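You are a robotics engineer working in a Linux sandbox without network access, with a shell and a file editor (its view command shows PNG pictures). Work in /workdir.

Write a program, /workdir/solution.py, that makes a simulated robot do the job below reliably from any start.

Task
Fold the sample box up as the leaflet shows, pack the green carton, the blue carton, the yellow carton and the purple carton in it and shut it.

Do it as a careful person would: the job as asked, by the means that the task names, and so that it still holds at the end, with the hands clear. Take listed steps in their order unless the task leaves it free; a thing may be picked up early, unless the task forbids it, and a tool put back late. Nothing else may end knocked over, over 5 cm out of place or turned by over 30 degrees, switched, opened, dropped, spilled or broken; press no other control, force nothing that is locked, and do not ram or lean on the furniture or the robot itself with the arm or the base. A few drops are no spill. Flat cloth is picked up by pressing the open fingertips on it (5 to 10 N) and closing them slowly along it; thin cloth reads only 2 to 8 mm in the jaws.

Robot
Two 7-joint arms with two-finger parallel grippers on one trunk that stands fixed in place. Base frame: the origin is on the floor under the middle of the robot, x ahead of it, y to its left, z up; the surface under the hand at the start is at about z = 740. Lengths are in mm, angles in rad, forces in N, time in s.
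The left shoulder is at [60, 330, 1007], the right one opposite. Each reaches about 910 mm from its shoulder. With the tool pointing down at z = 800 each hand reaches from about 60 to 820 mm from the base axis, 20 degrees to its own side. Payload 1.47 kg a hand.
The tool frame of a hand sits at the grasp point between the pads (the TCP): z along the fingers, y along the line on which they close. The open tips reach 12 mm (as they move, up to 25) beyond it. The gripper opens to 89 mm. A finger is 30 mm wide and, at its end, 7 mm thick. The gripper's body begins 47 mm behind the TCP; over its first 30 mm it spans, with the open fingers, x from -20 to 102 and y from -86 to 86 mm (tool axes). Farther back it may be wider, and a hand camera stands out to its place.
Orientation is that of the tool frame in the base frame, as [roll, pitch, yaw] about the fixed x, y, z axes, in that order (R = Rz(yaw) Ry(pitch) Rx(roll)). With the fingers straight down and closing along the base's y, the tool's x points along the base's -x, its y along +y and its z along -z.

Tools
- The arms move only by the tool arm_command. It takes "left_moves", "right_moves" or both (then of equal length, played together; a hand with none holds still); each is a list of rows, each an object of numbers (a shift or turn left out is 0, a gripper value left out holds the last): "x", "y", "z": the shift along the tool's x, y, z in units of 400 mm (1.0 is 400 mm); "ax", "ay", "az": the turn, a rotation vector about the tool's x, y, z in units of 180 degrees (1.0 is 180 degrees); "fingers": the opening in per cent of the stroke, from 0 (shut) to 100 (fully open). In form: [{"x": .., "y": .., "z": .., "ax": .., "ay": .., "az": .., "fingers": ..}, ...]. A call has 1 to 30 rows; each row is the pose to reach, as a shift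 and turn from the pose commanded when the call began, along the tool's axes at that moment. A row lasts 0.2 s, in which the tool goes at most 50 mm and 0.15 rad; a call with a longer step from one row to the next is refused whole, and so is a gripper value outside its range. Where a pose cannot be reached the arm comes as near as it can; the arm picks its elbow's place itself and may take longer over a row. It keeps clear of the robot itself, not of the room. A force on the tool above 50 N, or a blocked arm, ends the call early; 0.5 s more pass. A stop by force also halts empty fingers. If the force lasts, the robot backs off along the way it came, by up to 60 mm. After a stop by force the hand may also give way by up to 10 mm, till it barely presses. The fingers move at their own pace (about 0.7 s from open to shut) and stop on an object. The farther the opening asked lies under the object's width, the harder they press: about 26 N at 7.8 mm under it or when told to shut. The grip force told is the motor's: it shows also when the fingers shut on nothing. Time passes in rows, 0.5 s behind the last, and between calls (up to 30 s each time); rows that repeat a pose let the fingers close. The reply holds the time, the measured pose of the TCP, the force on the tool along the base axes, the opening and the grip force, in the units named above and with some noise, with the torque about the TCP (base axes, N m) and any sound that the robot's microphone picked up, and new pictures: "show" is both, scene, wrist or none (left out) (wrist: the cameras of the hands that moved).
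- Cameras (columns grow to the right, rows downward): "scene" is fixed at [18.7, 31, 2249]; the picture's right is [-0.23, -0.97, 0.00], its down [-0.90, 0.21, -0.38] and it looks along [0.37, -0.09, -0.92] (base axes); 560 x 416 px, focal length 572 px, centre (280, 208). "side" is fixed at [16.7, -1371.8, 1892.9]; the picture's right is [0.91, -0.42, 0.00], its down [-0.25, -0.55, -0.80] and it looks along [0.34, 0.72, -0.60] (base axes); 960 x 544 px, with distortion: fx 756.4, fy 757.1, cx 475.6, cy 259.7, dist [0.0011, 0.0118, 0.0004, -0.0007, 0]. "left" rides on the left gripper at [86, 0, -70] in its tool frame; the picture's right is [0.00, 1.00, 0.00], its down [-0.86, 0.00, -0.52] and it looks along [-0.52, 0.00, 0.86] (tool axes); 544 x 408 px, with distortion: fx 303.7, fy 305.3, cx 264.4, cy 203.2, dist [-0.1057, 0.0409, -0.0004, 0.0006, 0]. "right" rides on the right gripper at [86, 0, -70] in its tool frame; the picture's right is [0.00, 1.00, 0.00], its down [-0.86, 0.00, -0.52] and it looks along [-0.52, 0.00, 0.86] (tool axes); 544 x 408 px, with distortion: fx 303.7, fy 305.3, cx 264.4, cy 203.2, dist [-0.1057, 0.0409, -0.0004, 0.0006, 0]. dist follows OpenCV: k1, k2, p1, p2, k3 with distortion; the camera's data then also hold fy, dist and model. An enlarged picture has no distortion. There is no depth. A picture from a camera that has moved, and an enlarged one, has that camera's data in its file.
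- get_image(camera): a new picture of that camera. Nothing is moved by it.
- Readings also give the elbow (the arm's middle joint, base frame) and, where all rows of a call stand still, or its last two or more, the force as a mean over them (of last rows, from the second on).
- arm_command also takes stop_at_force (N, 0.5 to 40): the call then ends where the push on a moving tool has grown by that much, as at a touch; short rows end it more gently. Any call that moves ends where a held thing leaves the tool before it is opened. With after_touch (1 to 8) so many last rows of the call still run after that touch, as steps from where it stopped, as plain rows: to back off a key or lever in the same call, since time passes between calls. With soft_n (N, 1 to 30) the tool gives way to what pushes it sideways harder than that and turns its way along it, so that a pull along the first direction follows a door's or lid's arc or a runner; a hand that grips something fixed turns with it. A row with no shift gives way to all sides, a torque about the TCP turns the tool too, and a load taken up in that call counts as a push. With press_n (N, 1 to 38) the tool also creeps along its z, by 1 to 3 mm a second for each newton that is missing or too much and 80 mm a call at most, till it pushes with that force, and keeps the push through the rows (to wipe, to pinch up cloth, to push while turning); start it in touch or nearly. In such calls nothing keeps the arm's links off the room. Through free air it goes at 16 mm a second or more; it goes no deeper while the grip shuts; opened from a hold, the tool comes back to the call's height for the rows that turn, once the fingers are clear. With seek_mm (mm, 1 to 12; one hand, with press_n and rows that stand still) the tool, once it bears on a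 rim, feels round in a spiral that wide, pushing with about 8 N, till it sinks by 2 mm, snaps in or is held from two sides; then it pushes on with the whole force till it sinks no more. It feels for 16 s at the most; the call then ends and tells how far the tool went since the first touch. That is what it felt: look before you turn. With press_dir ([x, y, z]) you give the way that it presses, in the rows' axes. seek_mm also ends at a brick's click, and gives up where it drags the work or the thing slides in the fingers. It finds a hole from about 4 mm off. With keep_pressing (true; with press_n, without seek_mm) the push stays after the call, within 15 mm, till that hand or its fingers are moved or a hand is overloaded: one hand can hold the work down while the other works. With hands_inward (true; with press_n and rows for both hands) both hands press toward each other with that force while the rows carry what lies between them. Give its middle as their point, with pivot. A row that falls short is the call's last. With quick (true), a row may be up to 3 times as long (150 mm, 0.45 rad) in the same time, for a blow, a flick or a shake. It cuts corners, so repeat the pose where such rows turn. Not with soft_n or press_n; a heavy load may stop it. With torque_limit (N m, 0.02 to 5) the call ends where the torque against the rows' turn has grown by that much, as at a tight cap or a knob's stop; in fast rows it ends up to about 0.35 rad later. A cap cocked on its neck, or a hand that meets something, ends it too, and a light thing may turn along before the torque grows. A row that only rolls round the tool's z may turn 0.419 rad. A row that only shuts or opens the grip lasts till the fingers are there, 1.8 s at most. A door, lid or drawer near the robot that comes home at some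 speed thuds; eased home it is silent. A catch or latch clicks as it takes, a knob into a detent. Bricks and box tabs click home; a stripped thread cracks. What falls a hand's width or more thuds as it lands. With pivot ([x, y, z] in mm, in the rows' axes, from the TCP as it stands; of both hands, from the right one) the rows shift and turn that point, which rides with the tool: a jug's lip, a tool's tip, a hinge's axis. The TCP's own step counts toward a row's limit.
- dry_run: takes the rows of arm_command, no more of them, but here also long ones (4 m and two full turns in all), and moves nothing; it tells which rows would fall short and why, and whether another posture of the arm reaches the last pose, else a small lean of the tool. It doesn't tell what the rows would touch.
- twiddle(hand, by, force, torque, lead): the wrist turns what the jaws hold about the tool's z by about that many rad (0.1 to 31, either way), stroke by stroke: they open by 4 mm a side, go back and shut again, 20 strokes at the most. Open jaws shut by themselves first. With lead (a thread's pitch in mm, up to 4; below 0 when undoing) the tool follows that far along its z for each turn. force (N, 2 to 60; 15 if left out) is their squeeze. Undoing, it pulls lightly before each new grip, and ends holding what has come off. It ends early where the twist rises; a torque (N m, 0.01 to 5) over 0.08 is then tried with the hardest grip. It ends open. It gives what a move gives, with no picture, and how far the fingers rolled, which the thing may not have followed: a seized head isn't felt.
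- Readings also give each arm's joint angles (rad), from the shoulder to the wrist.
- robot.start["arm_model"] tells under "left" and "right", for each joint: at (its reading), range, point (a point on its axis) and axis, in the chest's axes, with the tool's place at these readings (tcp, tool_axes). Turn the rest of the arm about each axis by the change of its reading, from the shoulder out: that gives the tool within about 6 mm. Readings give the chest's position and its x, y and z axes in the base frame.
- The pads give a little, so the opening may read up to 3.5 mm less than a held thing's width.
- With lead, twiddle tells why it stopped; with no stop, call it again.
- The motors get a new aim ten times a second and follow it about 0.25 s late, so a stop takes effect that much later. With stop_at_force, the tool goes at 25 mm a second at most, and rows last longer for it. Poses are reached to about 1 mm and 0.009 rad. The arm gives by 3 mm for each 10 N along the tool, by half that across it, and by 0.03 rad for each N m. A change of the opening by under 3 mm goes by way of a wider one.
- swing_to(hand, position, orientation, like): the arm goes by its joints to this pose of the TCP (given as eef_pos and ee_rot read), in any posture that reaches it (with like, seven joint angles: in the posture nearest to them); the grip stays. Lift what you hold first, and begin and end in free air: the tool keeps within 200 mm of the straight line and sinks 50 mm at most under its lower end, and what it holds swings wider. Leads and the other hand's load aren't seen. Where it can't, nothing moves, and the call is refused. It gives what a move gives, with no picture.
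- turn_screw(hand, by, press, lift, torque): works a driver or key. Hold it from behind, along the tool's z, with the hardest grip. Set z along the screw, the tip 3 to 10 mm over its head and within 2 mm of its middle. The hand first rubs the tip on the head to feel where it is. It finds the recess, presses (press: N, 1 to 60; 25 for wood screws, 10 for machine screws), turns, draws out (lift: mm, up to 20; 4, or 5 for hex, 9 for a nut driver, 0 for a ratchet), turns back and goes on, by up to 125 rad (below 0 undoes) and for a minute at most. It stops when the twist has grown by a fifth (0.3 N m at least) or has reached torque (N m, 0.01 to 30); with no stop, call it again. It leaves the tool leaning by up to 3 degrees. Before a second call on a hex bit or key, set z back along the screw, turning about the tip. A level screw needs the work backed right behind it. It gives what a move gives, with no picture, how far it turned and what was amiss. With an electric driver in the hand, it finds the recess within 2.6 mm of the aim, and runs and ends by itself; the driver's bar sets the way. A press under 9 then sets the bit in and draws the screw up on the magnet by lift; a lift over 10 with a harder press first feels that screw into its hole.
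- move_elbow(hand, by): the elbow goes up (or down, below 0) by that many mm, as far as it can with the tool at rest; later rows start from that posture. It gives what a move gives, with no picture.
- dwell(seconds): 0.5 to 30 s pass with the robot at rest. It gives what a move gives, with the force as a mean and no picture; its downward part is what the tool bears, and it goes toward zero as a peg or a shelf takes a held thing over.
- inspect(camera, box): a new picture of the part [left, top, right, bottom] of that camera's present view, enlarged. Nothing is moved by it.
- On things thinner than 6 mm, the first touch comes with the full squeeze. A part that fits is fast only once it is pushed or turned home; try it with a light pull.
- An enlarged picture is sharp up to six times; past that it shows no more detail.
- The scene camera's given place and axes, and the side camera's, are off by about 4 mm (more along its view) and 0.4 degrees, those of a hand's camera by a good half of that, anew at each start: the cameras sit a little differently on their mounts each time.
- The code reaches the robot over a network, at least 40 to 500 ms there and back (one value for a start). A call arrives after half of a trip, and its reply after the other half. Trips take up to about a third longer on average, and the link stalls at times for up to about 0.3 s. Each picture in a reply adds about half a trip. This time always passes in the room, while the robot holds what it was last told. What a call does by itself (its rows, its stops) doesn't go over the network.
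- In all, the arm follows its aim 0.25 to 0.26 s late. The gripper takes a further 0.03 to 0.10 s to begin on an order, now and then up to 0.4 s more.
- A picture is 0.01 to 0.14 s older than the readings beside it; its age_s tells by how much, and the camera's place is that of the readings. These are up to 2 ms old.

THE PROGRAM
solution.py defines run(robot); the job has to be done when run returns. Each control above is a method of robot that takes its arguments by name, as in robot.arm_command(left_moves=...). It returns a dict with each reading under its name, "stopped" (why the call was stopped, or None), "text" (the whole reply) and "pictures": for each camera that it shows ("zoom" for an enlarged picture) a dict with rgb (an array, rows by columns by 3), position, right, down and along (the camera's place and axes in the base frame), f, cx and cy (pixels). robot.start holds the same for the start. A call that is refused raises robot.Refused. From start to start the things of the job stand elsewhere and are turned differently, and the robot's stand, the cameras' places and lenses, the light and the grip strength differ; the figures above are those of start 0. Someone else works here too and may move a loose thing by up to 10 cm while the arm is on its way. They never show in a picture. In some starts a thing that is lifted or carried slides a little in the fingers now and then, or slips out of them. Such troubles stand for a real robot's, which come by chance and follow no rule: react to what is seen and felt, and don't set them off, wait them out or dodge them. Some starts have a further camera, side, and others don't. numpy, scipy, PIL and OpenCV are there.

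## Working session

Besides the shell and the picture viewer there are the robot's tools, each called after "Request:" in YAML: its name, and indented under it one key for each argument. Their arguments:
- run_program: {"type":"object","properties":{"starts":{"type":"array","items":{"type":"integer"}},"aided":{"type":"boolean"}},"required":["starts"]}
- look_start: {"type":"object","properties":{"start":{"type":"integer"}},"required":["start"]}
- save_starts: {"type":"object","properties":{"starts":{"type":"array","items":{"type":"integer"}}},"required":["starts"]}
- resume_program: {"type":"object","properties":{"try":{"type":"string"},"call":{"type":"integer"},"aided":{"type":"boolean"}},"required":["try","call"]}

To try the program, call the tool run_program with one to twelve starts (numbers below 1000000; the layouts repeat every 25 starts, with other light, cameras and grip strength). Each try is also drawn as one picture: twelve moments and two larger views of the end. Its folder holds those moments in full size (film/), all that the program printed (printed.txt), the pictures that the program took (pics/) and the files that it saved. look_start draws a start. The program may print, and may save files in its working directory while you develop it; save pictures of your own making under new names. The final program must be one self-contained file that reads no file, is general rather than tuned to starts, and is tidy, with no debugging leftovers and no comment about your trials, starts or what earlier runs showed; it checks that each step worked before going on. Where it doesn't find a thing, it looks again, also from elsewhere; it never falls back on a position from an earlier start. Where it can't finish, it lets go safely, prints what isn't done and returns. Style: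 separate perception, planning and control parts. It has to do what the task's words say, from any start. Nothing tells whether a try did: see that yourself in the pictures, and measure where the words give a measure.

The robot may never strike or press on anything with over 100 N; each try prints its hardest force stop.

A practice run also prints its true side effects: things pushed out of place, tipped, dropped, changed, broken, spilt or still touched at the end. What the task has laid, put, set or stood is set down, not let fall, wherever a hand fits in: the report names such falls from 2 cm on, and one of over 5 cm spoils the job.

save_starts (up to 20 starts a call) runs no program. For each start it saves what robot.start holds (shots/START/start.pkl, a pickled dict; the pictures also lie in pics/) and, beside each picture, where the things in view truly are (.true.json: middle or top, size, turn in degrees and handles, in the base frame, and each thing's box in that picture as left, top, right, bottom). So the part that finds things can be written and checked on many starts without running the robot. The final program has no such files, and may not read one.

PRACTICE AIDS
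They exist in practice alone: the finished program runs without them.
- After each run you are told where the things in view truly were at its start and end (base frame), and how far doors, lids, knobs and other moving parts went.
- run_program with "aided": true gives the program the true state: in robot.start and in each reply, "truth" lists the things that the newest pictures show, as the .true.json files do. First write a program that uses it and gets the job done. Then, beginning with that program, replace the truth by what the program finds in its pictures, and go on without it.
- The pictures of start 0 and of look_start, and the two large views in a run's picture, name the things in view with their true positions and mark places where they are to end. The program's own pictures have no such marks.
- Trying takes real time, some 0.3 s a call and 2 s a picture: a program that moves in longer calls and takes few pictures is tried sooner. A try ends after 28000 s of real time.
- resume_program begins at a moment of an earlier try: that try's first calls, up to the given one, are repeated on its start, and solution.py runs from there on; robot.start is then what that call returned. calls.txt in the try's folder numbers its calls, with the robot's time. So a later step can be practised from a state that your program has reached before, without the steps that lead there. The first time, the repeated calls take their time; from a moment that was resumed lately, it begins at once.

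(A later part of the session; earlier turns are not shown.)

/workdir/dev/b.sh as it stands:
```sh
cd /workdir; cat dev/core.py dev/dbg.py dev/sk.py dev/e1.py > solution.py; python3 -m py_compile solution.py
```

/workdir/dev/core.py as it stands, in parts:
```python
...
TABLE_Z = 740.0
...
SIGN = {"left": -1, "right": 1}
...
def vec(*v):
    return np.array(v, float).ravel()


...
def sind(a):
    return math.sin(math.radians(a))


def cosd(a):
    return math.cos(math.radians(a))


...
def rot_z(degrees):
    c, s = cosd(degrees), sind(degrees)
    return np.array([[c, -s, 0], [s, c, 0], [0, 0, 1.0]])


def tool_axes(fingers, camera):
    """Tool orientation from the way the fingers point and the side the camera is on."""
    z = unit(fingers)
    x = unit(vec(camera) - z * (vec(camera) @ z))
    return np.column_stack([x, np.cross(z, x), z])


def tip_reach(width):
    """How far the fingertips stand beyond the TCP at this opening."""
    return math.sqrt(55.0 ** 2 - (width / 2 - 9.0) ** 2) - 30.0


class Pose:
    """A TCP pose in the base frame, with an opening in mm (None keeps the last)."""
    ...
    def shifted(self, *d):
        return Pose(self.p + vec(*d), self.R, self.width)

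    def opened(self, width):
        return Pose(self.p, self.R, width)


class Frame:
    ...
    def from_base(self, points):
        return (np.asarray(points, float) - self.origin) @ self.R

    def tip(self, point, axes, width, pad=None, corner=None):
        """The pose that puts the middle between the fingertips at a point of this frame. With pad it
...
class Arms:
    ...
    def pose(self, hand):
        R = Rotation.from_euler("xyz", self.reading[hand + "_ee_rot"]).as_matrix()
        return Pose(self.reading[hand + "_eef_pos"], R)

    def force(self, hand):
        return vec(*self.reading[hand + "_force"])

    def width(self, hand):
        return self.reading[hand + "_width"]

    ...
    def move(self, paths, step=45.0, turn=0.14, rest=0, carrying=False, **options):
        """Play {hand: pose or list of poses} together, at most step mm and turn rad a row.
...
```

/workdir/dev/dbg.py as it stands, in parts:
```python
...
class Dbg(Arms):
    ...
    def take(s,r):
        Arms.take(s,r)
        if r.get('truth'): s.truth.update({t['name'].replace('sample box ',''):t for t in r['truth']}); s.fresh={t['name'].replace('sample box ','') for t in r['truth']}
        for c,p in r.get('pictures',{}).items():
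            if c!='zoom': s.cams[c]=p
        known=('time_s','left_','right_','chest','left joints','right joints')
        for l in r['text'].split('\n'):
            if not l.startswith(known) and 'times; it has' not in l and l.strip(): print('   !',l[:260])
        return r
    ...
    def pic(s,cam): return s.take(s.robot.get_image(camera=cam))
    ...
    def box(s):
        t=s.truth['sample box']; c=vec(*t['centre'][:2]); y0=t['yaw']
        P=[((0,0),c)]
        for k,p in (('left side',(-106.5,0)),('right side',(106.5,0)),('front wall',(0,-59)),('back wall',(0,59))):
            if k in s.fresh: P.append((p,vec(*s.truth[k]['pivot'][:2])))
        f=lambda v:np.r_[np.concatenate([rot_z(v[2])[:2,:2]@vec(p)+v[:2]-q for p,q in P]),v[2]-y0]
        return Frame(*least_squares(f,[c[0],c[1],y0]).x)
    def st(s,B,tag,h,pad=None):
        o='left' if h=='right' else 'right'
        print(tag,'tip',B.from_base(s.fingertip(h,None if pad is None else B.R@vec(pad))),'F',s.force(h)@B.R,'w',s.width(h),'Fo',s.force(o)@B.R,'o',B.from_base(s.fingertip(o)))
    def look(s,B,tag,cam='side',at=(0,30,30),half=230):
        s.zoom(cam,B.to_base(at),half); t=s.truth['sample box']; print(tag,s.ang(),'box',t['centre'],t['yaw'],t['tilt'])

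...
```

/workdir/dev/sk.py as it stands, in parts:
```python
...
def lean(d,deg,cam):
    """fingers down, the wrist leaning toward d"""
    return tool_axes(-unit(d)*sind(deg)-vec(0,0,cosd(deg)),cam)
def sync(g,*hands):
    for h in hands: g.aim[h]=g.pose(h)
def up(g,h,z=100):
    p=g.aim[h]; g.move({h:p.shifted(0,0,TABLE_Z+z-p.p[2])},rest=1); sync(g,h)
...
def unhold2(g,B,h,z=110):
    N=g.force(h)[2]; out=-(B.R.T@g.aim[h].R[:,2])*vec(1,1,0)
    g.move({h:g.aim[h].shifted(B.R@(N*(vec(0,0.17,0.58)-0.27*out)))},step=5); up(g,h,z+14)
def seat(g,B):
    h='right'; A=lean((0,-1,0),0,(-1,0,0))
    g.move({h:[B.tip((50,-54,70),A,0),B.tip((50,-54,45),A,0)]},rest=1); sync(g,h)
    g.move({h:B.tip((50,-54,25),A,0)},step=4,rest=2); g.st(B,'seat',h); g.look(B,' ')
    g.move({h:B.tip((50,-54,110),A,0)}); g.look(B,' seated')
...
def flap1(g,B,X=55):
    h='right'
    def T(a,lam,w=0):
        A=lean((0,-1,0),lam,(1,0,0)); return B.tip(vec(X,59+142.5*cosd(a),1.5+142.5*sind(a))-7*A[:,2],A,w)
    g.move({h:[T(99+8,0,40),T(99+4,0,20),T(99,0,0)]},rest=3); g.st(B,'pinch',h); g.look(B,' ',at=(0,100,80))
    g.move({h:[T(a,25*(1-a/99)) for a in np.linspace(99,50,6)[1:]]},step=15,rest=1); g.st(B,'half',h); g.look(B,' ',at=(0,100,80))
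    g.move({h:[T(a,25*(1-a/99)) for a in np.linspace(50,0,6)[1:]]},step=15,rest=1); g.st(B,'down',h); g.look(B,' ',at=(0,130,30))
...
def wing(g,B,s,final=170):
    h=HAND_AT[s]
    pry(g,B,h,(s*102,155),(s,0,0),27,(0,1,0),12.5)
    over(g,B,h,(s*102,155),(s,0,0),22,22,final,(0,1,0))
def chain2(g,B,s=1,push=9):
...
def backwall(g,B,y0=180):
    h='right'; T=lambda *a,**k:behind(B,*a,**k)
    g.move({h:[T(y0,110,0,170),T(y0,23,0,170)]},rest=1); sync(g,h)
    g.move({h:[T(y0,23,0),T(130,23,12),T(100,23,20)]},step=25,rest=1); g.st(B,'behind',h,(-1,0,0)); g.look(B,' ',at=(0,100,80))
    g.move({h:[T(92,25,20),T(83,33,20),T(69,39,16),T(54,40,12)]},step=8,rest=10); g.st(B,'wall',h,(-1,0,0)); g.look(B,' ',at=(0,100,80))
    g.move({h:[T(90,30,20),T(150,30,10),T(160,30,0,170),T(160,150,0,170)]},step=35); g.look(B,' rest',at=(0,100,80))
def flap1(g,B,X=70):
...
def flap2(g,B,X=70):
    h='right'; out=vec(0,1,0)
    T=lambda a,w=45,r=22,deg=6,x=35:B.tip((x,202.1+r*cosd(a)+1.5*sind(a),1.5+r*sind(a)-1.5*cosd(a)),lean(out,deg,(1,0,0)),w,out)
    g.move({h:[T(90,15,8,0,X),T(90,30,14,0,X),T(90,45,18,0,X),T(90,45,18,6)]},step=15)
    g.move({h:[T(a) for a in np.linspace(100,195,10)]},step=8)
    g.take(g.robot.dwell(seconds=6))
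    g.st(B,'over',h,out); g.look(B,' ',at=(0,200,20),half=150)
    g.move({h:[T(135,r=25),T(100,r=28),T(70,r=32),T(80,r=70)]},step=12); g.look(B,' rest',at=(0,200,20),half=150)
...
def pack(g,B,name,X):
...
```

View /workdir/dev/m1.png

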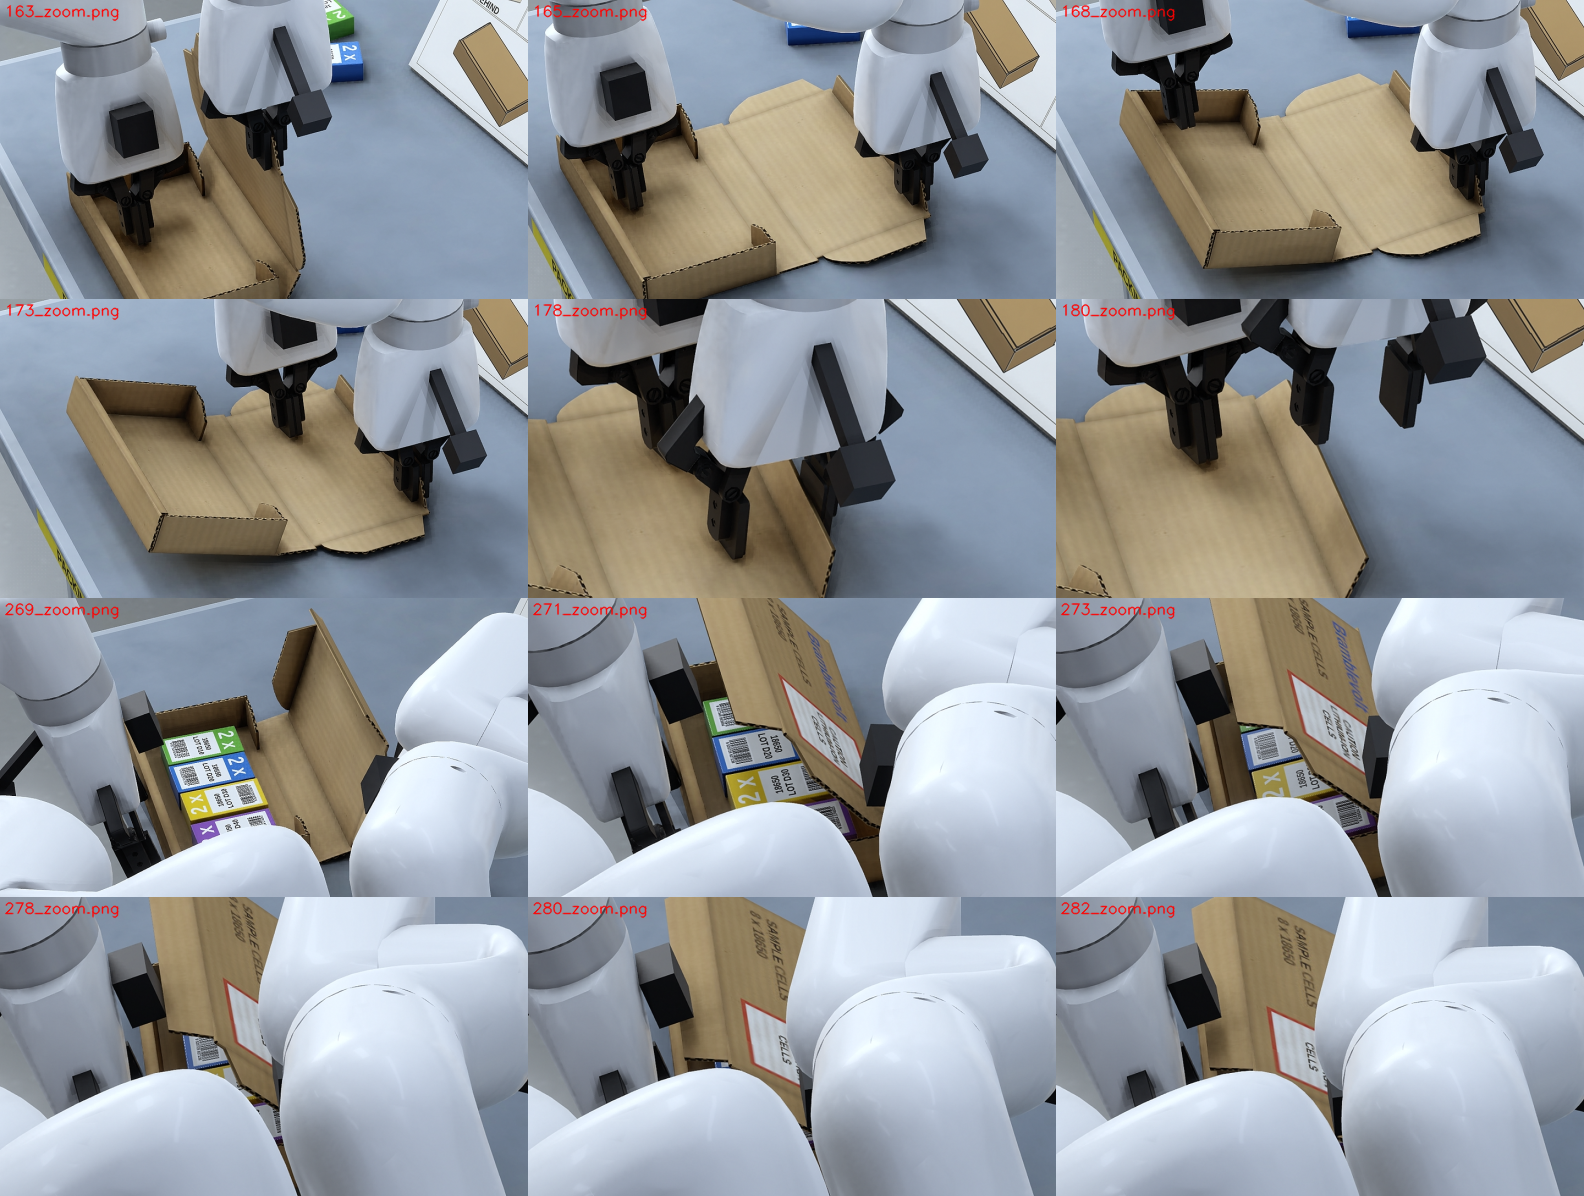

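```bash
cd /workdir
sed -i "s/and 'times; it has' not in l and l.strip()/and 'times; it has' not in l and 'stops so far' not in l and l.strip() and l.strip()!='taken'/" dev/dbg.py
cat >> dev/sk.py <<'E'
HELD={}
def press(g,B,h,at,A,N=24,z0=110,z=3):
    out=-A[:,2]*vec(1,1,0); z=z+15*abs(A[2,0])*0.6
    g.move({h:[B.tip((*at,z0),A,0),B.tip((*at,z+11),A,0)]},rest=1); sync(g,h)
    P=lambda n:B.tip(vec(*at,z)+n*(0.27*out+vec(0,-0.17,-0.58)),A,0)
    g.move({h:[P(0),P(0.7*N)]},step=5,rest=2); f=g.force(h)[2]
    n=0.7*N+(N-f)*min(1.3,0.7*N/max(f,1))
    g.move({h:P(n)},step=4,rest=2); HELD[h]=P(-3)
    g.st(B,'hold',h); print('  n',n,'defl',g.pose(h).p-g.aim[h].p,'F',g.force(h),'q',np.round(g.reading[h+'_joint angles'],3).tolist())
def release(g,B,h,z=110):
    g.move({h:HELD[h]},step=6); up(g,h,z+14)
def shut(g,B,X=45):
    h='right'; out=vec(0,1,0); AL=lean((-1,0,0),15,(-1,0,0))
    press(g,B,'left',(-60,-56),AL,14,110,36.5); g.look(B,'held')
    def T(a,p,dz=0): return B.tip((X,60.5+141*cosd(a)-p,1.5+141*sind(a)-14+dz),lean(out,6*max(0,1-a/50),(1,0,0)),70,out)
    def U(a,r=88): return B.tip((X,59+r*cosd(a)+1.5*sind(a),36.5+r*sind(a)-1.5*cosd(a)),lean(out,0,(1,0,0)),70,out)
    g.move({h:[T(16,-16,90),T(16,-16)]},rest=1); sync(g,h)
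    g.move({h:[T(16,7)]},step=5); g.st(B,'edge',h,out)
    g.move({h:[T(a,8*(1-a/150),-6*a/90) for a in (20,25,32,40,48,56,64,72,80,86)]},step=22,rest=1); g.st(B,'up',h,out); g.look(B,' ',at=(0,100,80))
    g.move({h:[U(a) for a in (100,110,120)]},step=15,rest=1); g.st(B,'120',h,out); g.look(B,' ',at=(0,30,60))
    g.move({h:[U(a) for a in (128,135)]},step=15,rest=1); g.st(B,'135',h,out); g.look(B,' ',at=(0,30,60))
    g.move({'left':[HELD['left'],HELD['left'].shifted(B.R@vec(-10,-15,15))]},step=6); g.move({'left':g.aim['left'].shifted(B.R@vec(-120,-20,60))})
    for a in (150,160,168,174,180,184):
        g.move({h:U(a)},step=6,rest=1); g.st(B,str(a),h,out); g.look(B,' ',at=(0,0,40),half=170)
    g.take(g.robot.dwell(seconds=10))
    for a in (180,175,165,150):
        g.move({h:U(a)},step=4,rest=2); g.st(B,str(a),h,out); g.look(B,' ',at=(0,0,40),half=170)
E
cat > dev/e1.py <<'E'

def run(robot):
    g=Dbg(robot); B=g.box()
    seat(g,B)
    g.move({'right':B.tip((150,0,110),lean((1,0,0),0,(0,1,0)),50)})
    unhold2(g,B,'left'); AL=lean((-1,0,0),12,(-1,0,0))
    press(g,B,'left',(-30,-22),AL,30,90); g.look(B,'held'); B=g.box()
    chain2(g,B); B=g.box(); backwall(g,B); B=g.box(); flap1(g,B)
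    if g.width('right')<0.5: return
    release(g,B,'left',110); g.look(B,'free',at=(0,100,30))
    press(g,B,'left',(-55,135),AL,32,110); g.look(B,'held',at=(0,100,30))
    flap2(g,B)
    wing(g,B,1,165); g.look(B,'wing',at=(0,100,30))
    press(g,B,'right',(50,140),lean((1,0,0),12,(1,0,0)),32,90)
    release(g,B,'left',90)
    wing(g,B,-1,163); g.look(B,'wing',at=(0,100,30))
    up(g,'left',120); release(g,B,'right',110); g.look(B,'free',at=(0,100,30)); B=g.box()
    g.move({'right':B.tip((260,-20,170),lean((1,0,0),0,(0,1,0)),80),'left':B.tip((-260,-20,170),lean((1,0,0),0,(0,1,0)),80)})
    g.pic('scene'); g.look(B,'free'); B=g.box()
    for name,X in (('green',-64),('blue',-21.5),('yellow',21.5),('purple',64)):
        pack(g,B,name,X); B=g.box()
    print('CLOSE',g.reading['time_s'])
    shut(g,B)
E
sh dev/b.sh
```

```text
(no output)
```

Request:
resume_program:
  try: "023_start0"
  call: 97
  aided: true

```text
start 0: the program ran to its end; ended at 462 s after 143 calls; force stops 1, the hardest at 50 N; side effects: sb box lid is still touched; picture: runs/032_start0/film.png
truly, at the start (base frame, mm): sample box middle [542.0, 40.0, 742.0], turned 166.0 degrees; green carton middle [721.0, 269.0, 750.0], turned -174.0 degrees; sample box inside top [541.0, 38.0, 743.0], turned 166.0 degrees; blue carton middle [690.0, 185.0, 750.0], turned -108.0 degrees; yellow carton middle [402.0, -325.0, 750.0], turned 160.0 degrees; purple carton middle [534.0, -446.0, 750.0], turned 95.0 degrees; sample box lid flap middle [490.0, -169.0, 742.0], turned to -0.0 degrees (shut 90.0, open 0.0); sample box right lid wing middle [394.0, -78.0, 742.0], turned to 0.0 degrees (shut 90.0, open 0.0); sample box lid middle [506.0, -104.0, 742.0], turned to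 0.0 degrees (shut 90.0, open 0.0); sample box back wall middle [523.0, -35.0, 742.0], turned to -0.0 degrees (shut 90.0, open 0.0); sample box right back ear middle [403.0, -4.0, 742.0], turned to 0.0 degrees (shut 90.0, open 0.0); sample box left lid wing middle [616.0, -134.0, 742.0], turned to 0.0 degrees (shut 90.0, open 0.0); sample box left back ear middle [643.0, -64.0, 742.0], turned to 0.0 degrees (shut 90.0, open 0.0); sample box right side middle [421.0, 70.0, 742.0], turned to -0.0 degrees (shut 90.0, open 0.0); sample box left side middle [662.0, 10.0, 742.0], turned to -0.0 degrees (shut 90.0, open 0.0); sample box front wall middle [560.0, 114.0, 742.0], turned to -0.0 degrees (shut 90.0, open 0.0)
truly, at the end (base frame, mm): sample box middle [418.0, 13.0, 741.0], turned -106.0 degrees; green carton middle [437.0, 76.0, 753.0], turned -106.0 degrees; blue carton middle [425.0, 33.0, 753.0], turned -106.0 degrees; yellow carton middle [416.0, -8.0, 753.0], turned 74.0 degrees; purple carton middle [402.0, -50.0, 753.0], turned 75.0 degrees; sample box lid flap middle [382.0, 23.0, 840.0], turned to -5.4 degrees (shut 90.0, open 0.0); sample box wall top middle [364.0, 28.0, 776.0], turned to 92.1 degrees (shut 90.0, open 0.0); sample box lid middle [437.0, 7.0, 804.0], turned to 70.4 degrees (shut 90.0, open 0.0); sample box right front ear middle [341.0, -55.0, 759.0], turned to 89.4 degrees (shut 90.0, open 0.0); sample box inner wall middle [368.0, 27.0, 759.0], turned to 86.7 degrees (shut 90.0, open 0.0); sample box front wall middle [361.0, 29.0, 759.0], turned to 89.1 degrees (shut 90.0, open 0.0); sample box right lid wing middle [405.0, -103.0, 806.0], turned to -4.2 degrees (shut 90.0, open 0.0); sample box right side middle [389.0, -90.0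, 759.0], turned to 88.9 degrees (shut 90.0, open 0.0); sample box right back ear middle [448.0, -86.0, 759.0], turned to 90.2 degrees (shut 90.0, open 0.0); sample box back wall middle [478.0, -4.0, 759.0], turned to 78.4 degrees (shut 90.0, open 0.0); sample box left lid wing middle [456.0, 107.0, 794.0], turned to 92.5 degrees (shut 90.0, open 0.0)
truly, parts that move: sample box lid flap turns from 90 (shut) to 0 (open) degrees: -0 at the start, -41 to 89.6 on the way, -5.4 at the end; sample box right lid wing turns from 90 (shut) to 0 (open) degrees: 0 at the start, -15 to 2.5 on the way, -4.2 at the end; sample box lid turns from 90 (shut) to 0 (open) degrees: 0 at the start, -0.1 to 88 on the way, 70.4 at the end; sample box back wall turns from 90 (shut) to 0 (open) degrees: -0 at the start, -0 to 90.8 on the way, 78.4 at the end; sample box right back ear turns from 90 (shut) to 0 (open) degrees: 0 at the start, 0 to 93.2 on the way, 90.2 at the end; sample box left lid wing turns from 90 (shut) to 0 (open) degrees: 0 at the start, 0 to 157.2 on the way, 92.5 at the end; sample box left back ear turns from 90 (shut) to 0 (open) degrees: 0 at the start, 0 to 93.5 on the way, 88.1 at the end; sample box right side turns from 90 (shut) to 0 (open) degrees: -0 at the start, -0 to 90.3 on the way, 88.9 at the end
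3.4 16.5] o [-60.1 -53.7  41.2]
  lbe=87 ls=90 wt=92 iw=87 fw=91 rbe=90 lid=36 llw=93 rlw=1 lf=41 box [422.0, 12.0, 741.0] -102.0 0
120 tip [ 46.3  21.1 115.6] F [1.9 6.5 2.2] w 71.6 Fo [-2.1 -6.  19.2] o [-60.2 -54.7  41.2]
  lbe=88 ls=90 wt=92 rfe=90 iw=87 fw=90 lid=49 llw=93 rlw=1 lf=26 box [420.0, 11.0, 741.0] -103.0 0
135 tip [ 46.1   2.6 104. ] F [2.2 5.4 5.1] w 71.9 Fo [-1.1 -5.4 17.6] o [-60.3 -54.6  41.2]
  lbe=88 ls=90 wt=92 rfe=90 iw=87 fw=90 lid=60 llw=93 rlw=1 lf=-41 box [419.0, 11.0, 741.0] -103.0 0
150 tip [ 44.6 -16.2  82.6] F [-0.7  1.1  0.5] w 70.5 Fo [-0.1  0.5  0. ] o [-190.3  -91.6  114.8]
  bw=84 wt=92 rfe=89 iw=87 fw=89 rs=90 rbe=90 lid=64 rlw=1 lf=-6 box [418.0, 13.0, 741.0] -105.0 0
160 tip [ 44.9 -23.6  68.6] F [-1.2  0.5  1.5] w 70.5 Fo [ 0.1  0.  -1.4] o [-190.3  -91.6  114.9]
  bw=88 wt=92 rfe=89 iw=87 fw=89 rs=90 rbe=90 lid=70 rlw=1 lf=-6 box [418.0, 13.0, 741.0] -105.0 0
168 tip [ 45.5 -27.1  56.4] F [-0.8 -0.4  0.9] w 70.5 Fo [0.3 0.9 0.5] o [-190.3  -91.5  114.8]
  bw=90 wt=92 rfe=89 iw=87 fw=89 rs=90 rbe=90 lid=77 rlw=1 lf=-6 box [418.0, 12.0, 741.0] -105.0 0
174 tip [ 45.1 -28.   48.4] F [ 1.2 -1.   1.9] w 70.8 Fo [ 0.  -0.5  0.1] o [-190.3  -91.6  114.9]
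  bw=91 wt=92 rfe=89 iw=87 fw=89 rs=90 rbe=90 lid=82 rlw=-2 lf=-6 box [418.0, 13.0, 741.0] -105.0 0
180 tip [ 45.  -27.2  40.9] F [0.7 0.9 4.7] w 71.4 Fo [ 0.3 -0.1  0. ] o [-190.3  -91.6  114.9]
  bw=91 wt=92 rfe=89 iw=87 fw=89 rs=90 rbe=90 lid=87 rlw=-14 lf=-6 box [418.0, 13.0, 741.0] -105.0 0
184 tip [ 44.9 -23.8  37.1] F [1.1 3.4 9. ] w 72.3 Fo [ 0.4 -0.6  0.5] o [-190.3  -91.6  114.9]
  bw=91 wt=92 rfe=89 iw=87 fw=89 rs=89 rbe=90 lid=88 rlw=-15 lf=-6 box [418.0, 13.0, 741.0] -105.0 0
180 tip [ 44.9 -28.4  40.2] F [ 0.4 -0.   3.9] w 70.6 Fo [-0.2  0.3  0.3] o [-190.3  -91.6  114.9]
  bw=91 wt=92 rfe=89 iw=87 fw=89 rs=89 rbe=90 lid=87 rlw=-13 lf=-6 box [418.0, 13.0, 741.0] -106.0 0
175 tip [ 45.3 -28.5  46.9] F [ 0.3 -0.5  1.2] w 70.4 Fo [-0.2 -0.4 -0.1] o [-190.3  -91.6  114.9]
  bw=90 wt=92 rfe=89 iw=87 fw=89 rs=89 rbe=90 lid=83 rlw=-6 lf=-6 box [418.0, 13.0, 741.0] -106.0 0
165 tip [ 45.6 -25.1  61.4] F [ 0.6 -0.5  0.8] w 70.4 Fo [ 0.7 -0.1 -0.2] o [-190.3  -91.6  114.9]
  bw=86 wt=92 rfe=89 iw=87 fw=89 rs=89 rbe=90 lid=77 rlw=-4 lf=-6 box [418.0, 13.0, 741.0] -106.0 0
150 tip [ 45.2 -16.2  82.5] F [-0.3  0.   0.8] w 70.4 Fo [-0.4 -0.8 -0.5] o [-190.3  -91.6  114.9]
  bw=78 wt=92 rfe=89 iw=87 fw=89 rs=89 rbe=90 lid=70 rlw=-4 lf=-5 box [418.0, 13.0, 741.0] -106.0 0
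```

```bash
cd /workdir; head -60 runs/032_start0/printed.txt | cut -c1-300
```

```text
   ! heard: click, click
seat tip [ 50.1 -53.2  36.9] F [  8.9 -10.7  30.1] w 0.0 Fo [-1.2 -4.  36.4] o [-34.4  20.3   3.1]
  lbe=94 ls=90 bw=0 wt=92 iw=86 fw=91 rs=90 rbe=93 lid=-0 llw=-0 box [450.0, -21.0, 741.0] -89.0 0
 seated lbe=94 ls=90 bw=0 wt=92 rfe=89 iw=86 fw=89 rs=90 rbe=93 lid=-0 box [450.0, -21.0, 741.0] -89.0 0
hold tip [-29.5 -21.    5.2] F [-3.8 -5.1 26.4] w 0.4 Fo [-0.  -0.7  0. ] o [149.2  -0.2 109.8]
  n 25.714285714285715 defl [ 5.1 -1.9 15.3] F [-5.2  3.7 26.4] q [0.742, 0.337, -0.049, 2.297, 0.447, 0.394, 1.874]
held lbe=94 ls=90 bw=0 wt=92 rfe=89 iw=87 fw=89 rs=90 rbe=93 lid=-0 box [451.0, -21.0, 741.0] -89.0 0
edge tip [126.7 186.3   0.8] F [ 3.2  8.3 -0.5] w 52.0 Fo [-4.3 -5.8 27.1] o [-29.5 -22.9   5.1]
 lifted lbe=93 ls=90 bw=35 wt=92 iw=87 fw=89 rbe=93 lid=58 rlw=2 lf=-0 box [450.0, -22.0, 741.0] -90.0 0
 rest lbe=93 ls=90 bw=14 wt=92 iw=87 fw=89 rs=90 rbe=93 lid=26 rlw=1 box [450.0, -22.0, 741.0] -90.0 0
behind tip [ 91.8 117.6  20.1] F [0.4 2.4 3.4] w 87.1 Fo [-2.9 -3.3 26.8] o [-30.7 -20.6   5.5]
  lbe=93 ls=90 bw=29 wt=92 iw=87 fw=89 rs=90 rbe=93 lid=44 rlw=2 box [453.0, -20.0, 741.0] -88.0 0
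wall tip [92.2 73.8 39.1] F [0.4 5.1 2. ] w 87.1 Fo [-3.2 -4.8 26.9] o [-29.8 -21.2   5.6]
  lbe=93 ls=90 bw=91 wt=92 iw=87 fw=89 rs=90 rbe=93 lid=15 rlw=2 box [451.0, -22.0, 741.0] -90.0 0
 rest lbe=93 ls=90 bw=46 wt=92 iw=87 fw=89 rs=90 rbe=93 lid=24 rlw=2 box [451.0, -22.0, 741.0] -90.0 0
 upright lbe=93 ls=90 bw=64 wt=92 iw=87 fw=89 rs=90 lid=34 rlw=2 lf=-0 box [451.0, -22.0, 741.0] -90.0 0
pinch tip [ 70.2  63.2 132. ] F [2.9 1.  2.2] w 3.7 Fo [-3.1 -3.2 25.9] o [-29.7 -21.6   5.4]
  lbe=93 ls=90 bw=64 wt=92 iw=87 fw=89 lid=33 llw=0 rlw=1 lf=-6 box [451.0, -22.0, 741.0] -90.0 0
down tip [ 69.  203.3  10.9] F [-0.3  4.3  1.2] w 3.3 Fo [-2.3 -2.  25.5] o [-29.8 -21.1   5.6]
  lbe=93 ls=90 bw=0 wt=92 rfe=89 iw=87 fw=89 lid=4 rlw=1 lf=86 box [452.0, -22.0, 741.0] -89.0 0
free lbe=93 ls=90 wt=92 rfe=89 iw=87 fw=89 rbe=93 lid=10 rlw=1 lf=86 box [452.0, -21.0, 762.0] -90.0 16
hold tip [-54.6 135.7   5.9] F [-4.1 -7.7 33.2] w 0.4 Fo [ 0.5  2.4 -3. ] o [ 70.2 199.7   5.5]
  n 37.72631578947368 defl [ 6.6 -2.4 22.9] F [-7.7  4.1 33.2] q [0.597, 0.642, -0.148, 1.778, 0.443, 0.656, 1.71]
held lbe=93 ls=90 bw=10 wt=92 iw=87 rbe=93 lid=10 llw=1 rlw=1 lf=90 box [453.0, -20.0, 770.0] -90.0 20
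   ! stopped in row 2 (left hand): the force on the tool passed its limit at 50 N (the readings are from after the stop); the commanded pose is now the measured one
over tip [ 35.  181.6   0.3] F [0.5 1.2 6.6] w 45.8 Fo [ 0.7 -1.1  3. ] o [-54.4 135.7   5.9]
  lbe=93 ls=90 bw=13 iw=87 rs=90 rbe=93 lid=13 llw=1 rlw=1 lf=69 box [434.0, 7.0, 774.0] -100.0 25
 rest lbe=93 ls=90 bw=13 wt=92 iw=87 rbe=93 lid=12 llw=1 rlw=1 lf=51 box [432.0, 10.0, 775.0] -101.0 26
edge tip [118.6 156.1   0.5] F [ 2.  -1.5  5.4] w 45.9 Fo [ 1.  -0.2  4. ] o [-54.5 136.1   5.9]
lift tip [104.8 155.5  20.8] F [0.4 1.1 0. ] w 44.9 Fo [ 0.6 -1.2  3.2] o [-54.5 136.1   5.9]
over tip [ 82.3 155.3   9.7] F [-0.5  0.   2. ] w 45.1 Fo [0.1 0.2 2.1] o [-54.6 136.2   5.9]
  lbe=93 ls=90 bw=13 iw=87 rs=90 rbe=93 lid=12 llw=1 rlw=1 lf=25 box [432.0, 10.0, 775.0] -101.0 26
wing lbe=93 ls=90 bw=13 iw=87 rs=90 rbe=93 lid=12 llw=1 rlw=1 lf=30 box [432.0, 10.0, 775.0] -101.0 26
hold tip [ 49.8 140.    5.3] F [-0.2 -8.6 32.9] w 0.0 Fo [-0.7  0.4  1.9] o [-54.7 135.8   5.9]
  n 33.65258215962441 defl [ 5.4  2.1 19.9] F [-8.6  0.2 32.9] q [-2.091, -0.806, 2.351, 1.761, 0.986, 0.913, 1.335]
edge tip [-130.6  155.7    0.6] F [-15.1  -4.7   4.6] w 48.1 Fo [ 0.2 -7.9 32.1] o [ 49.8 140.4   5.3]
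lift tip [-113.7  156.3   25.1] F [-10.4  -4.1   9.1] w 47.8 Fo [ 0.7 -6.7 31.9] o [ 50.5 141.    5.3]
over tip [-81.5 155.   11.2] F [-1.5 -0.1  3.8] w 45.5 Fo [ 1.1 -6.7 31.9] o [ 50.5 141.4   5.3]
  lbe=93 ls=90 bw=13 wt=92 rs=90 rbe=93 lid=12 llw=157 rlw=1 lf=30 box [434.0, 10.0, 775.0] -102.0 26
wing lbe=93 ls=90 bw=13 wt=92 rs=90 rbe=93 lid=12 llw=93 rlw=1 lf=30 box [434.0, 10.0, 775.0] -102.0 26
free lbe=93 ls=90 bw=13 wt=92 rs=90 rbe=93 lid=14 llw=93 rlw=1 lf=30 box [427.0, 11.0, 741.0] -101.0 0
free lbe=93 ls=90 wt=92 rfe=89 iw=87 fw=89 rs=90 rbe=93 llw=93 rlw=1 box [427.0, 11.0, 741.0] -101.0 0
green w 70.1
 weight [-1.4  0.4 -0.5]
 set tip [-65.    1.3  10.4] F [0.3 2.6 2.3] w 70.1 Fo [0.6 0.1 0.2] o [261.4 -20.  169.2]
 packed lbe=83 ls=90 bw=13 wt=92 iw=87 fw=89 rs=90 rbe=93 llw=93 rlw=1 box [423.0, 12.0, 741.0] -101.0 0
  [-65.6  -1.9  13. ]
blue w 70.1
 weight [-0.1  0.8 -1.4]
 set tip [-22.    1.1  10. ] F [-0.4  0.  -2.2] w 70.1 Fo [-0.   0.1  0. ] o [260.9 -17.2 169.2]
 packed lbe=83 ls=90 bw=13 wt=92 iw=87 fw=89 rs=90 rbe=93 llw=93 rlw=1 box [422.0, 12.0, 741.0] -101.0 0
  [-21.7  -0.4  13. ]
yellow w 70.2
 weight [-0.6 -0.5 -0.8]
 set tip [21.1  3.7 10.6] F [-0.6  0.9 -1.9] w 70.2 Fo [-0.1 -0.6  0.4] o [-260.2  -21.6  170.8]
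 packed lbe=83 ls=90 bw=13 wt=92 iw=87 fw=89 rs=90 rbe=93 llw=93 rlw=1 box [422.0, 12.0, 741.0] -101.0 0
  [20.6  4.2 13. ]
purple w 70.3
 weight [ 0.5 -1.4 -0.2]
 set tip [63.5  1.3  9.9] F [-0.2 -0.4 -0.7] w 70.3 Fo [ 0.6  0.1 -0.1] o [-259.9  -21.8  170.5]
```

```bash
cd /workdir; sed -n 128,152p runs/032_start0/calls.txt; ls runs/032_start0/film runs/032_start0/pics | tr '\n' ' '; grep -n "flap2" -A8 runs/029_start0/solution.py | head -40; grep -v "stops so far" runs/029_start0/printed.txt | cut -c1-200 | sed -n 1,45p
```

```text
128 241.5 s inspect
129 244.1 s arm_command
130 244.2 s inspect
131 245.6 s arm_command
132 247.0 s arm_command
133 247.2 s inspect
134 249.5 s arm_command
135 251.8 s arm_command
136 253.4 s arm_command
137 253.6 s inspect
138 254.6 s arm_command
139 258.3 s arm_command
140 264.9 s dwell
141 265.1 s inspect
142 268.0 s arm_command
143 268.1 s inspect
144 271.9 s arm_command
145 274.4 s arm_command
146 278.6 s arm_command
147 279.9 s arm_command
148 285.9 s arm_command
149 292.6 s dwell
150 292.8 s inspect
151 295.4 s arm_command
152 295.6 s inspect
runs/032_start0/film: 00_185s.png 01_208s.png 02_221s.png 03_250s.png 04_265s.png 05_296s.png 06_313s.png 07_341s.png 08_360s.png 09_401s.png 10_423s.png 11_462s.png  runs/032_start0/pics: 128_zoom.json 128_zoom.png 131_side.json 131_side.png 132_zoom.json 132_zoom.png 134_zoom.json 134_zoom.png 142_zoom.json 142_zoom.png 147_zoom.json 147_zoom.png 149_zoom.json 149_zoom.png 153_zoom.json 153_zoom.png 155_zoom.json 155_zoom.png 157_zoom.json 157_zoom.png 161_zoom.json 161_zoom.png 163_zoom.json 163_zoom.png 165_zoom.json 165_zoom.png 168_zoom.json 168_zoom.png 173_zoom.json 173_zoom.png 178_zoom.json 178_zoom.png 180_zoom.json 180_zoom.png 188_zoom.json 188_zoom.png 191_zoom.json 191_zoom.png 205_zoom.json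 205_zoom.png 207_zoom.json 207_zoom.png 211_zoom.json 211_zoom.png 213_scene.json 213_scene.png 214_zoom.json 214_zoom.png 223_zoom.json 223_zoom.png 231_zoom.json 231_zoom.png 240_zoom.json 240_zoom.png 249_zoom.json 249_zoom.png 253_zoom.json 253_zoom.png 258_zoom.json 258_zoom.png 260_zoom.json 260_zoom.png 262_zoom.json 262_zoom.png 266_zoom.json 266_zoom.png 268_zoom.json 268_zoom.png 270_zoom.json 270_zoom.png 272_zoom.json 272_zoom.png 274_zoom.json 274_zoom.png 276_zoom.json 276_zoom.png 280_zoom.json 280_zoom.png 282_zoom.json 282_zoom.png 284_zoom.json 284_zoom.png 286_zoom.json 286_zoom.png 408:def flap2(g,B,X=70):
409-    h='right'; out=vec(0,1,0)
410-    T=lambda a,w=45,r=22,deg=6,x=35:B.tip((x,202.1+r*cosd(a)+1.5*sind(a),1.5+r*sind(a)-1.5*cosd(a)),lean(out,deg,(1,0,0)),w,out)
411-    g.move({h:[T(90,15,8,0,X),T(90,30,14,0,X),T(90,45,18,0,X),T(90,45,18,6)]},step=15)
412-    g.move({h:[T(a) for a in np.linspace(100,195,10)]},step=8)
413-    g.take(g.robot.dwell(seconds=6))
414-    g.st(B,'over',h,out); g.look(B,' ',at=(0,200,20),half=150)
415-    g.move({h:[T(135,r=25),T(100,r=28),T(70,r=32),T(80,r=70)]},step=12); g.look(B,' rest',at=(0,200,20),half=150)
416-
--
427:    flap2(g,B)
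428-    wing(g,B,1,165); g.look(B,'wing',at=(0,100,30))
   ! heard: click, click
seat tip [ 49.8 -53.3  37. ] F [ 8.9 -8.5 29.3] w 0.0 Fo [-1.3 -4.1 36.5] o [-34.4  20.3   3.1]
   ! taken
  lbe=94 ls=90 bw=0 wt=92 iw=87 fw=91 rs=90 rbe=93 lid=-0 llw=-0 box [450.0, -21.0, 741.0] -89.0 0
 seated lbe=94 ls=90 bw=0 wt=92 rfe=89 iw=87 fw=89 rs=90 rbe=93 lid=-0 box [450.0, -21.0, 741.0] -89.0 0
hold tip [-30.3 -20.6   5.4] F [-6.  -5.  32.8] w 0.4 Fo [ 0.5 -0.2 -0.2] o [148.9  -0.5 109.6]
held lbe=94 ls=90 bw=0 wt=92 rfe=89 iw=87 fw=89 rs=90 rbe=93 lid=-0 box [451.0, -21.0, 741.0] -89.0 0
edge tip [125.5 186.8   0.9] F [3.4 7.9 0.1] w 51.9 Fo [-5.2 -5.4 33.6] o [-30.2 -22.2   5.4]
lift tip [125.   60.4 113. ] F [1.7 0.9 3. ] w 50.4 Fo [-3.8 -5.9 33.6] o [-30.1 -22.1   5.4]
  lbe=93 ls=90 bw=31 wt=92 iw=87 fw=89 rs=90 rbe=93 lid=76 rlw=2 box [450.0, -22.0, 741.0] -90.0 0
slid tip [ 70.3  52.1 138.5] F [ 0.   0.2 -0.4] w 50.4 Fo [-4.5 -4.2 32.1] o [-30.1 -21.6   5.4]
  lbe=93 ls=90 bw=38 wt=92 iw=87 fw=89 lid=68 llw=-0 rlw=2 lf=-0 box [450.0, -22.0, 741.0] -90.0 0
pinch tip [ 69.4  52.5 139.1] F [-1.8  2.   0.7] w 4.3 Fo [-3.7 -3.4 32. ] o [-30.2 -21.5   5.2]
  lbe=93 ls=90 bw=34 wt=92 iw=87 fw=89 lid=73 llw=-0 rlw=1 lf=-11 box [451.0, -22.0, 741.0] -90.0 0
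half tip [ 71.3 155.8 104.9] F [0.  2.1 4.6] w 3.2 Fo [-4.7 -3.6 32.5] o [-30.1 -21.5   5.2]
  lbe=93 ls=90 bw=0 wt=92 iw=87 fw=89 rs=90 lid=55 rlw=1 lf=33 box [451.0, -22.0, 741.0] -90.0 0
down tip [ 71.6 201.9  15.7] F [ 2.3 -3.  14.6] w 3.5 Fo [-3.5 -4.1 31.3] o [-30.1 -21.5   5.3]
  lbe=93 ls=90 bw=0 wt=92 rfe=89 iw=87 fw=89 lid=-0 rlw=1 lf=87 box [451.0, -22.0, 741.0] -90.0 0
free lbe=93 ls=90 wt=91 rfe=89 iw=87 fw=89 rbe=93 lid=6 rlw=1 lf=87 box [452.0, -22.0, 757.0] -90.0 11
hold tip [-54.4 136.5   5.3] F [-2.9 -7.3 34.1] w 0.4 Fo [ 2.9 -1.3 12.2] o [ 71.3 202.1  15.6]
held lbe=93 ls=90 bw=6 wt=91 iw=87 rbe=93 lid=6 llw=1 rlw=1 lf=88 box [452.0, -23.0, 757.0] -90.0 12
over tip [ 35.6 184.4   3.4] F [1.9 2.1 7.9] w 46.2 Fo [-3.7 -7.8 33.6] o [-53.9 136.4   5.3]
  lbe=93 ls=90 bw=6 iw=87 rs=90 rbe=93 lid=7 llw=1 rlw=1 lf=172 box [451.0, -21.0, 758.0] -91.0 12
 rest lbe=93 ls=90 bw=6 wt=91 iw=87 rbe=93 lid=7 llw=1 rlw=1 lf=102 box [451.0, -21.0, 758.0] -91.0 12
edge tip [132.1 155.    0.5] F [14.6 -1.4  2.4] w 47.6 Fo [-2.9 -6.5 33.3] o [-54.  136.7   5.3]
lift tip [109.9 156.4  26.1] F [ 5.3 -2.3 10.3] w 46.1 Fo [-3.8 -6.2 32.9] o [-54.1 136.9   5.3]
over tip [ 81.5 155.9  11.8] F [2.7 0.4 1.5] w 45.4 Fo [-3.2 -6.5 33.4] o [-54.  137.1   5. ]
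  lbe=93 ls=90 bw=6 iw=88 rs=90 rbe=93 lid=7 llw=1 rlw=160 lf=102 box [452.0, -21.0, 758.0] -90.0 13
wing lbe=93 ls=90 bw=6 iw=88 rs=90 rbe=93 lid=7 llw=1 rlw=94 lf=102 box [452.0, -21.0, 758.0] -90.0 13
```

```bash
cd /workdir
cat >> dev/sk.py <<'E'
def flap2(g,B,X=70):
    h='right'; out=vec(0,1,0)
    T=lambda a,w=45,r=22,deg=6,x=35:B.tip((x,202.1+r*cosd(a)+1.5*sind(a),1.5+r*sind(a)-1.5*cosd(a)),lean(out,deg,(1,0,0)),w,out)
    g.move({h:g.aim[h].opened(14)})
    g.move({h:[T(90,15,8,0,X),T(90,30,14,0,X),T(90,45,18,0,X),T(90,45,18,6)]},step=15)
    g.move({h:[T(a) for a in np.linspace(100,195,10)]},step=8)
    g.take(g.robot.dwell(seconds=6))
    g.st(B,'over',h,out); g.look(B,' ',at=(0,200,20),half=150)
    g.move({h:[T(135,r=25),T(100,r=28),T(70,r=32),T(80,r=70)]},step=12); g.look(B,' rest',at=(0,200,20),half=150)
def pack(g,B,name,X,Y):
    t=g.truth[name+' carton']; c=vec(*t['centre']); h='left' if c[1]>B.y else 'right'
    cam=rot_z(t['yaw'])[:,0]; cam=cam*np.sign(cam[0])
    R=tool_axes((0,0,-1),cam); P=lambda z,w:Pose((c[0],c[1],TABLE_Z+z-tip_reach(70)*-1),R,w)
    g.move({h:[P(150,88),P(40,88)]},rest=1); sync(g,h)
    g.move({h:[P(9,88),P(9,62)]},step=20,rest=3); print(name,'w',g.width(h))
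    g.move({h:P(150,62)},rest=3,carrying=True); print(' weight',g.force(h))
    A=lean((1,0,0),0,(0,1,0))
    T=lambda z,w:B.tip((X,Y,z),A,70).opened(w)
    g.move({h:[T(150,62),T(50,62)]},carrying=True,rest=1); 
    g.move({h:[T(12,62)]},step=12,rest=1,carrying=True); g.st(B,' set',h)
    g.move({h:T(12,76)})
    g.move({h:[T(50,76),T(150,76)]},step=25)
    g.move({h:B.tip((SIGN[h]*260,-20,170),A,76)})
    g.look(B,' packed',cam='scene',at=(0,30,30)); print(' ',B.from_base(g.truth[name+' carton']['centre']))
E
python3 - <<'E'
s=open('/workdir/dev/e1.py').read()
s=s.replace("for name,X in (('green',-64),('blue',-21.5),('yellow',21.5),('purple',64)):","for name,X,Y in (('green',-47,27),('blue',-47,-15),('yellow',47,27),('purple',47,-15)):").replace("pack(g,B,name,X)","pack(g,B,name,X,Y)")
open('/workdir/dev/e1.py','w').write(s)
E
sh dev/b.sh
```

```text
(no output)
```

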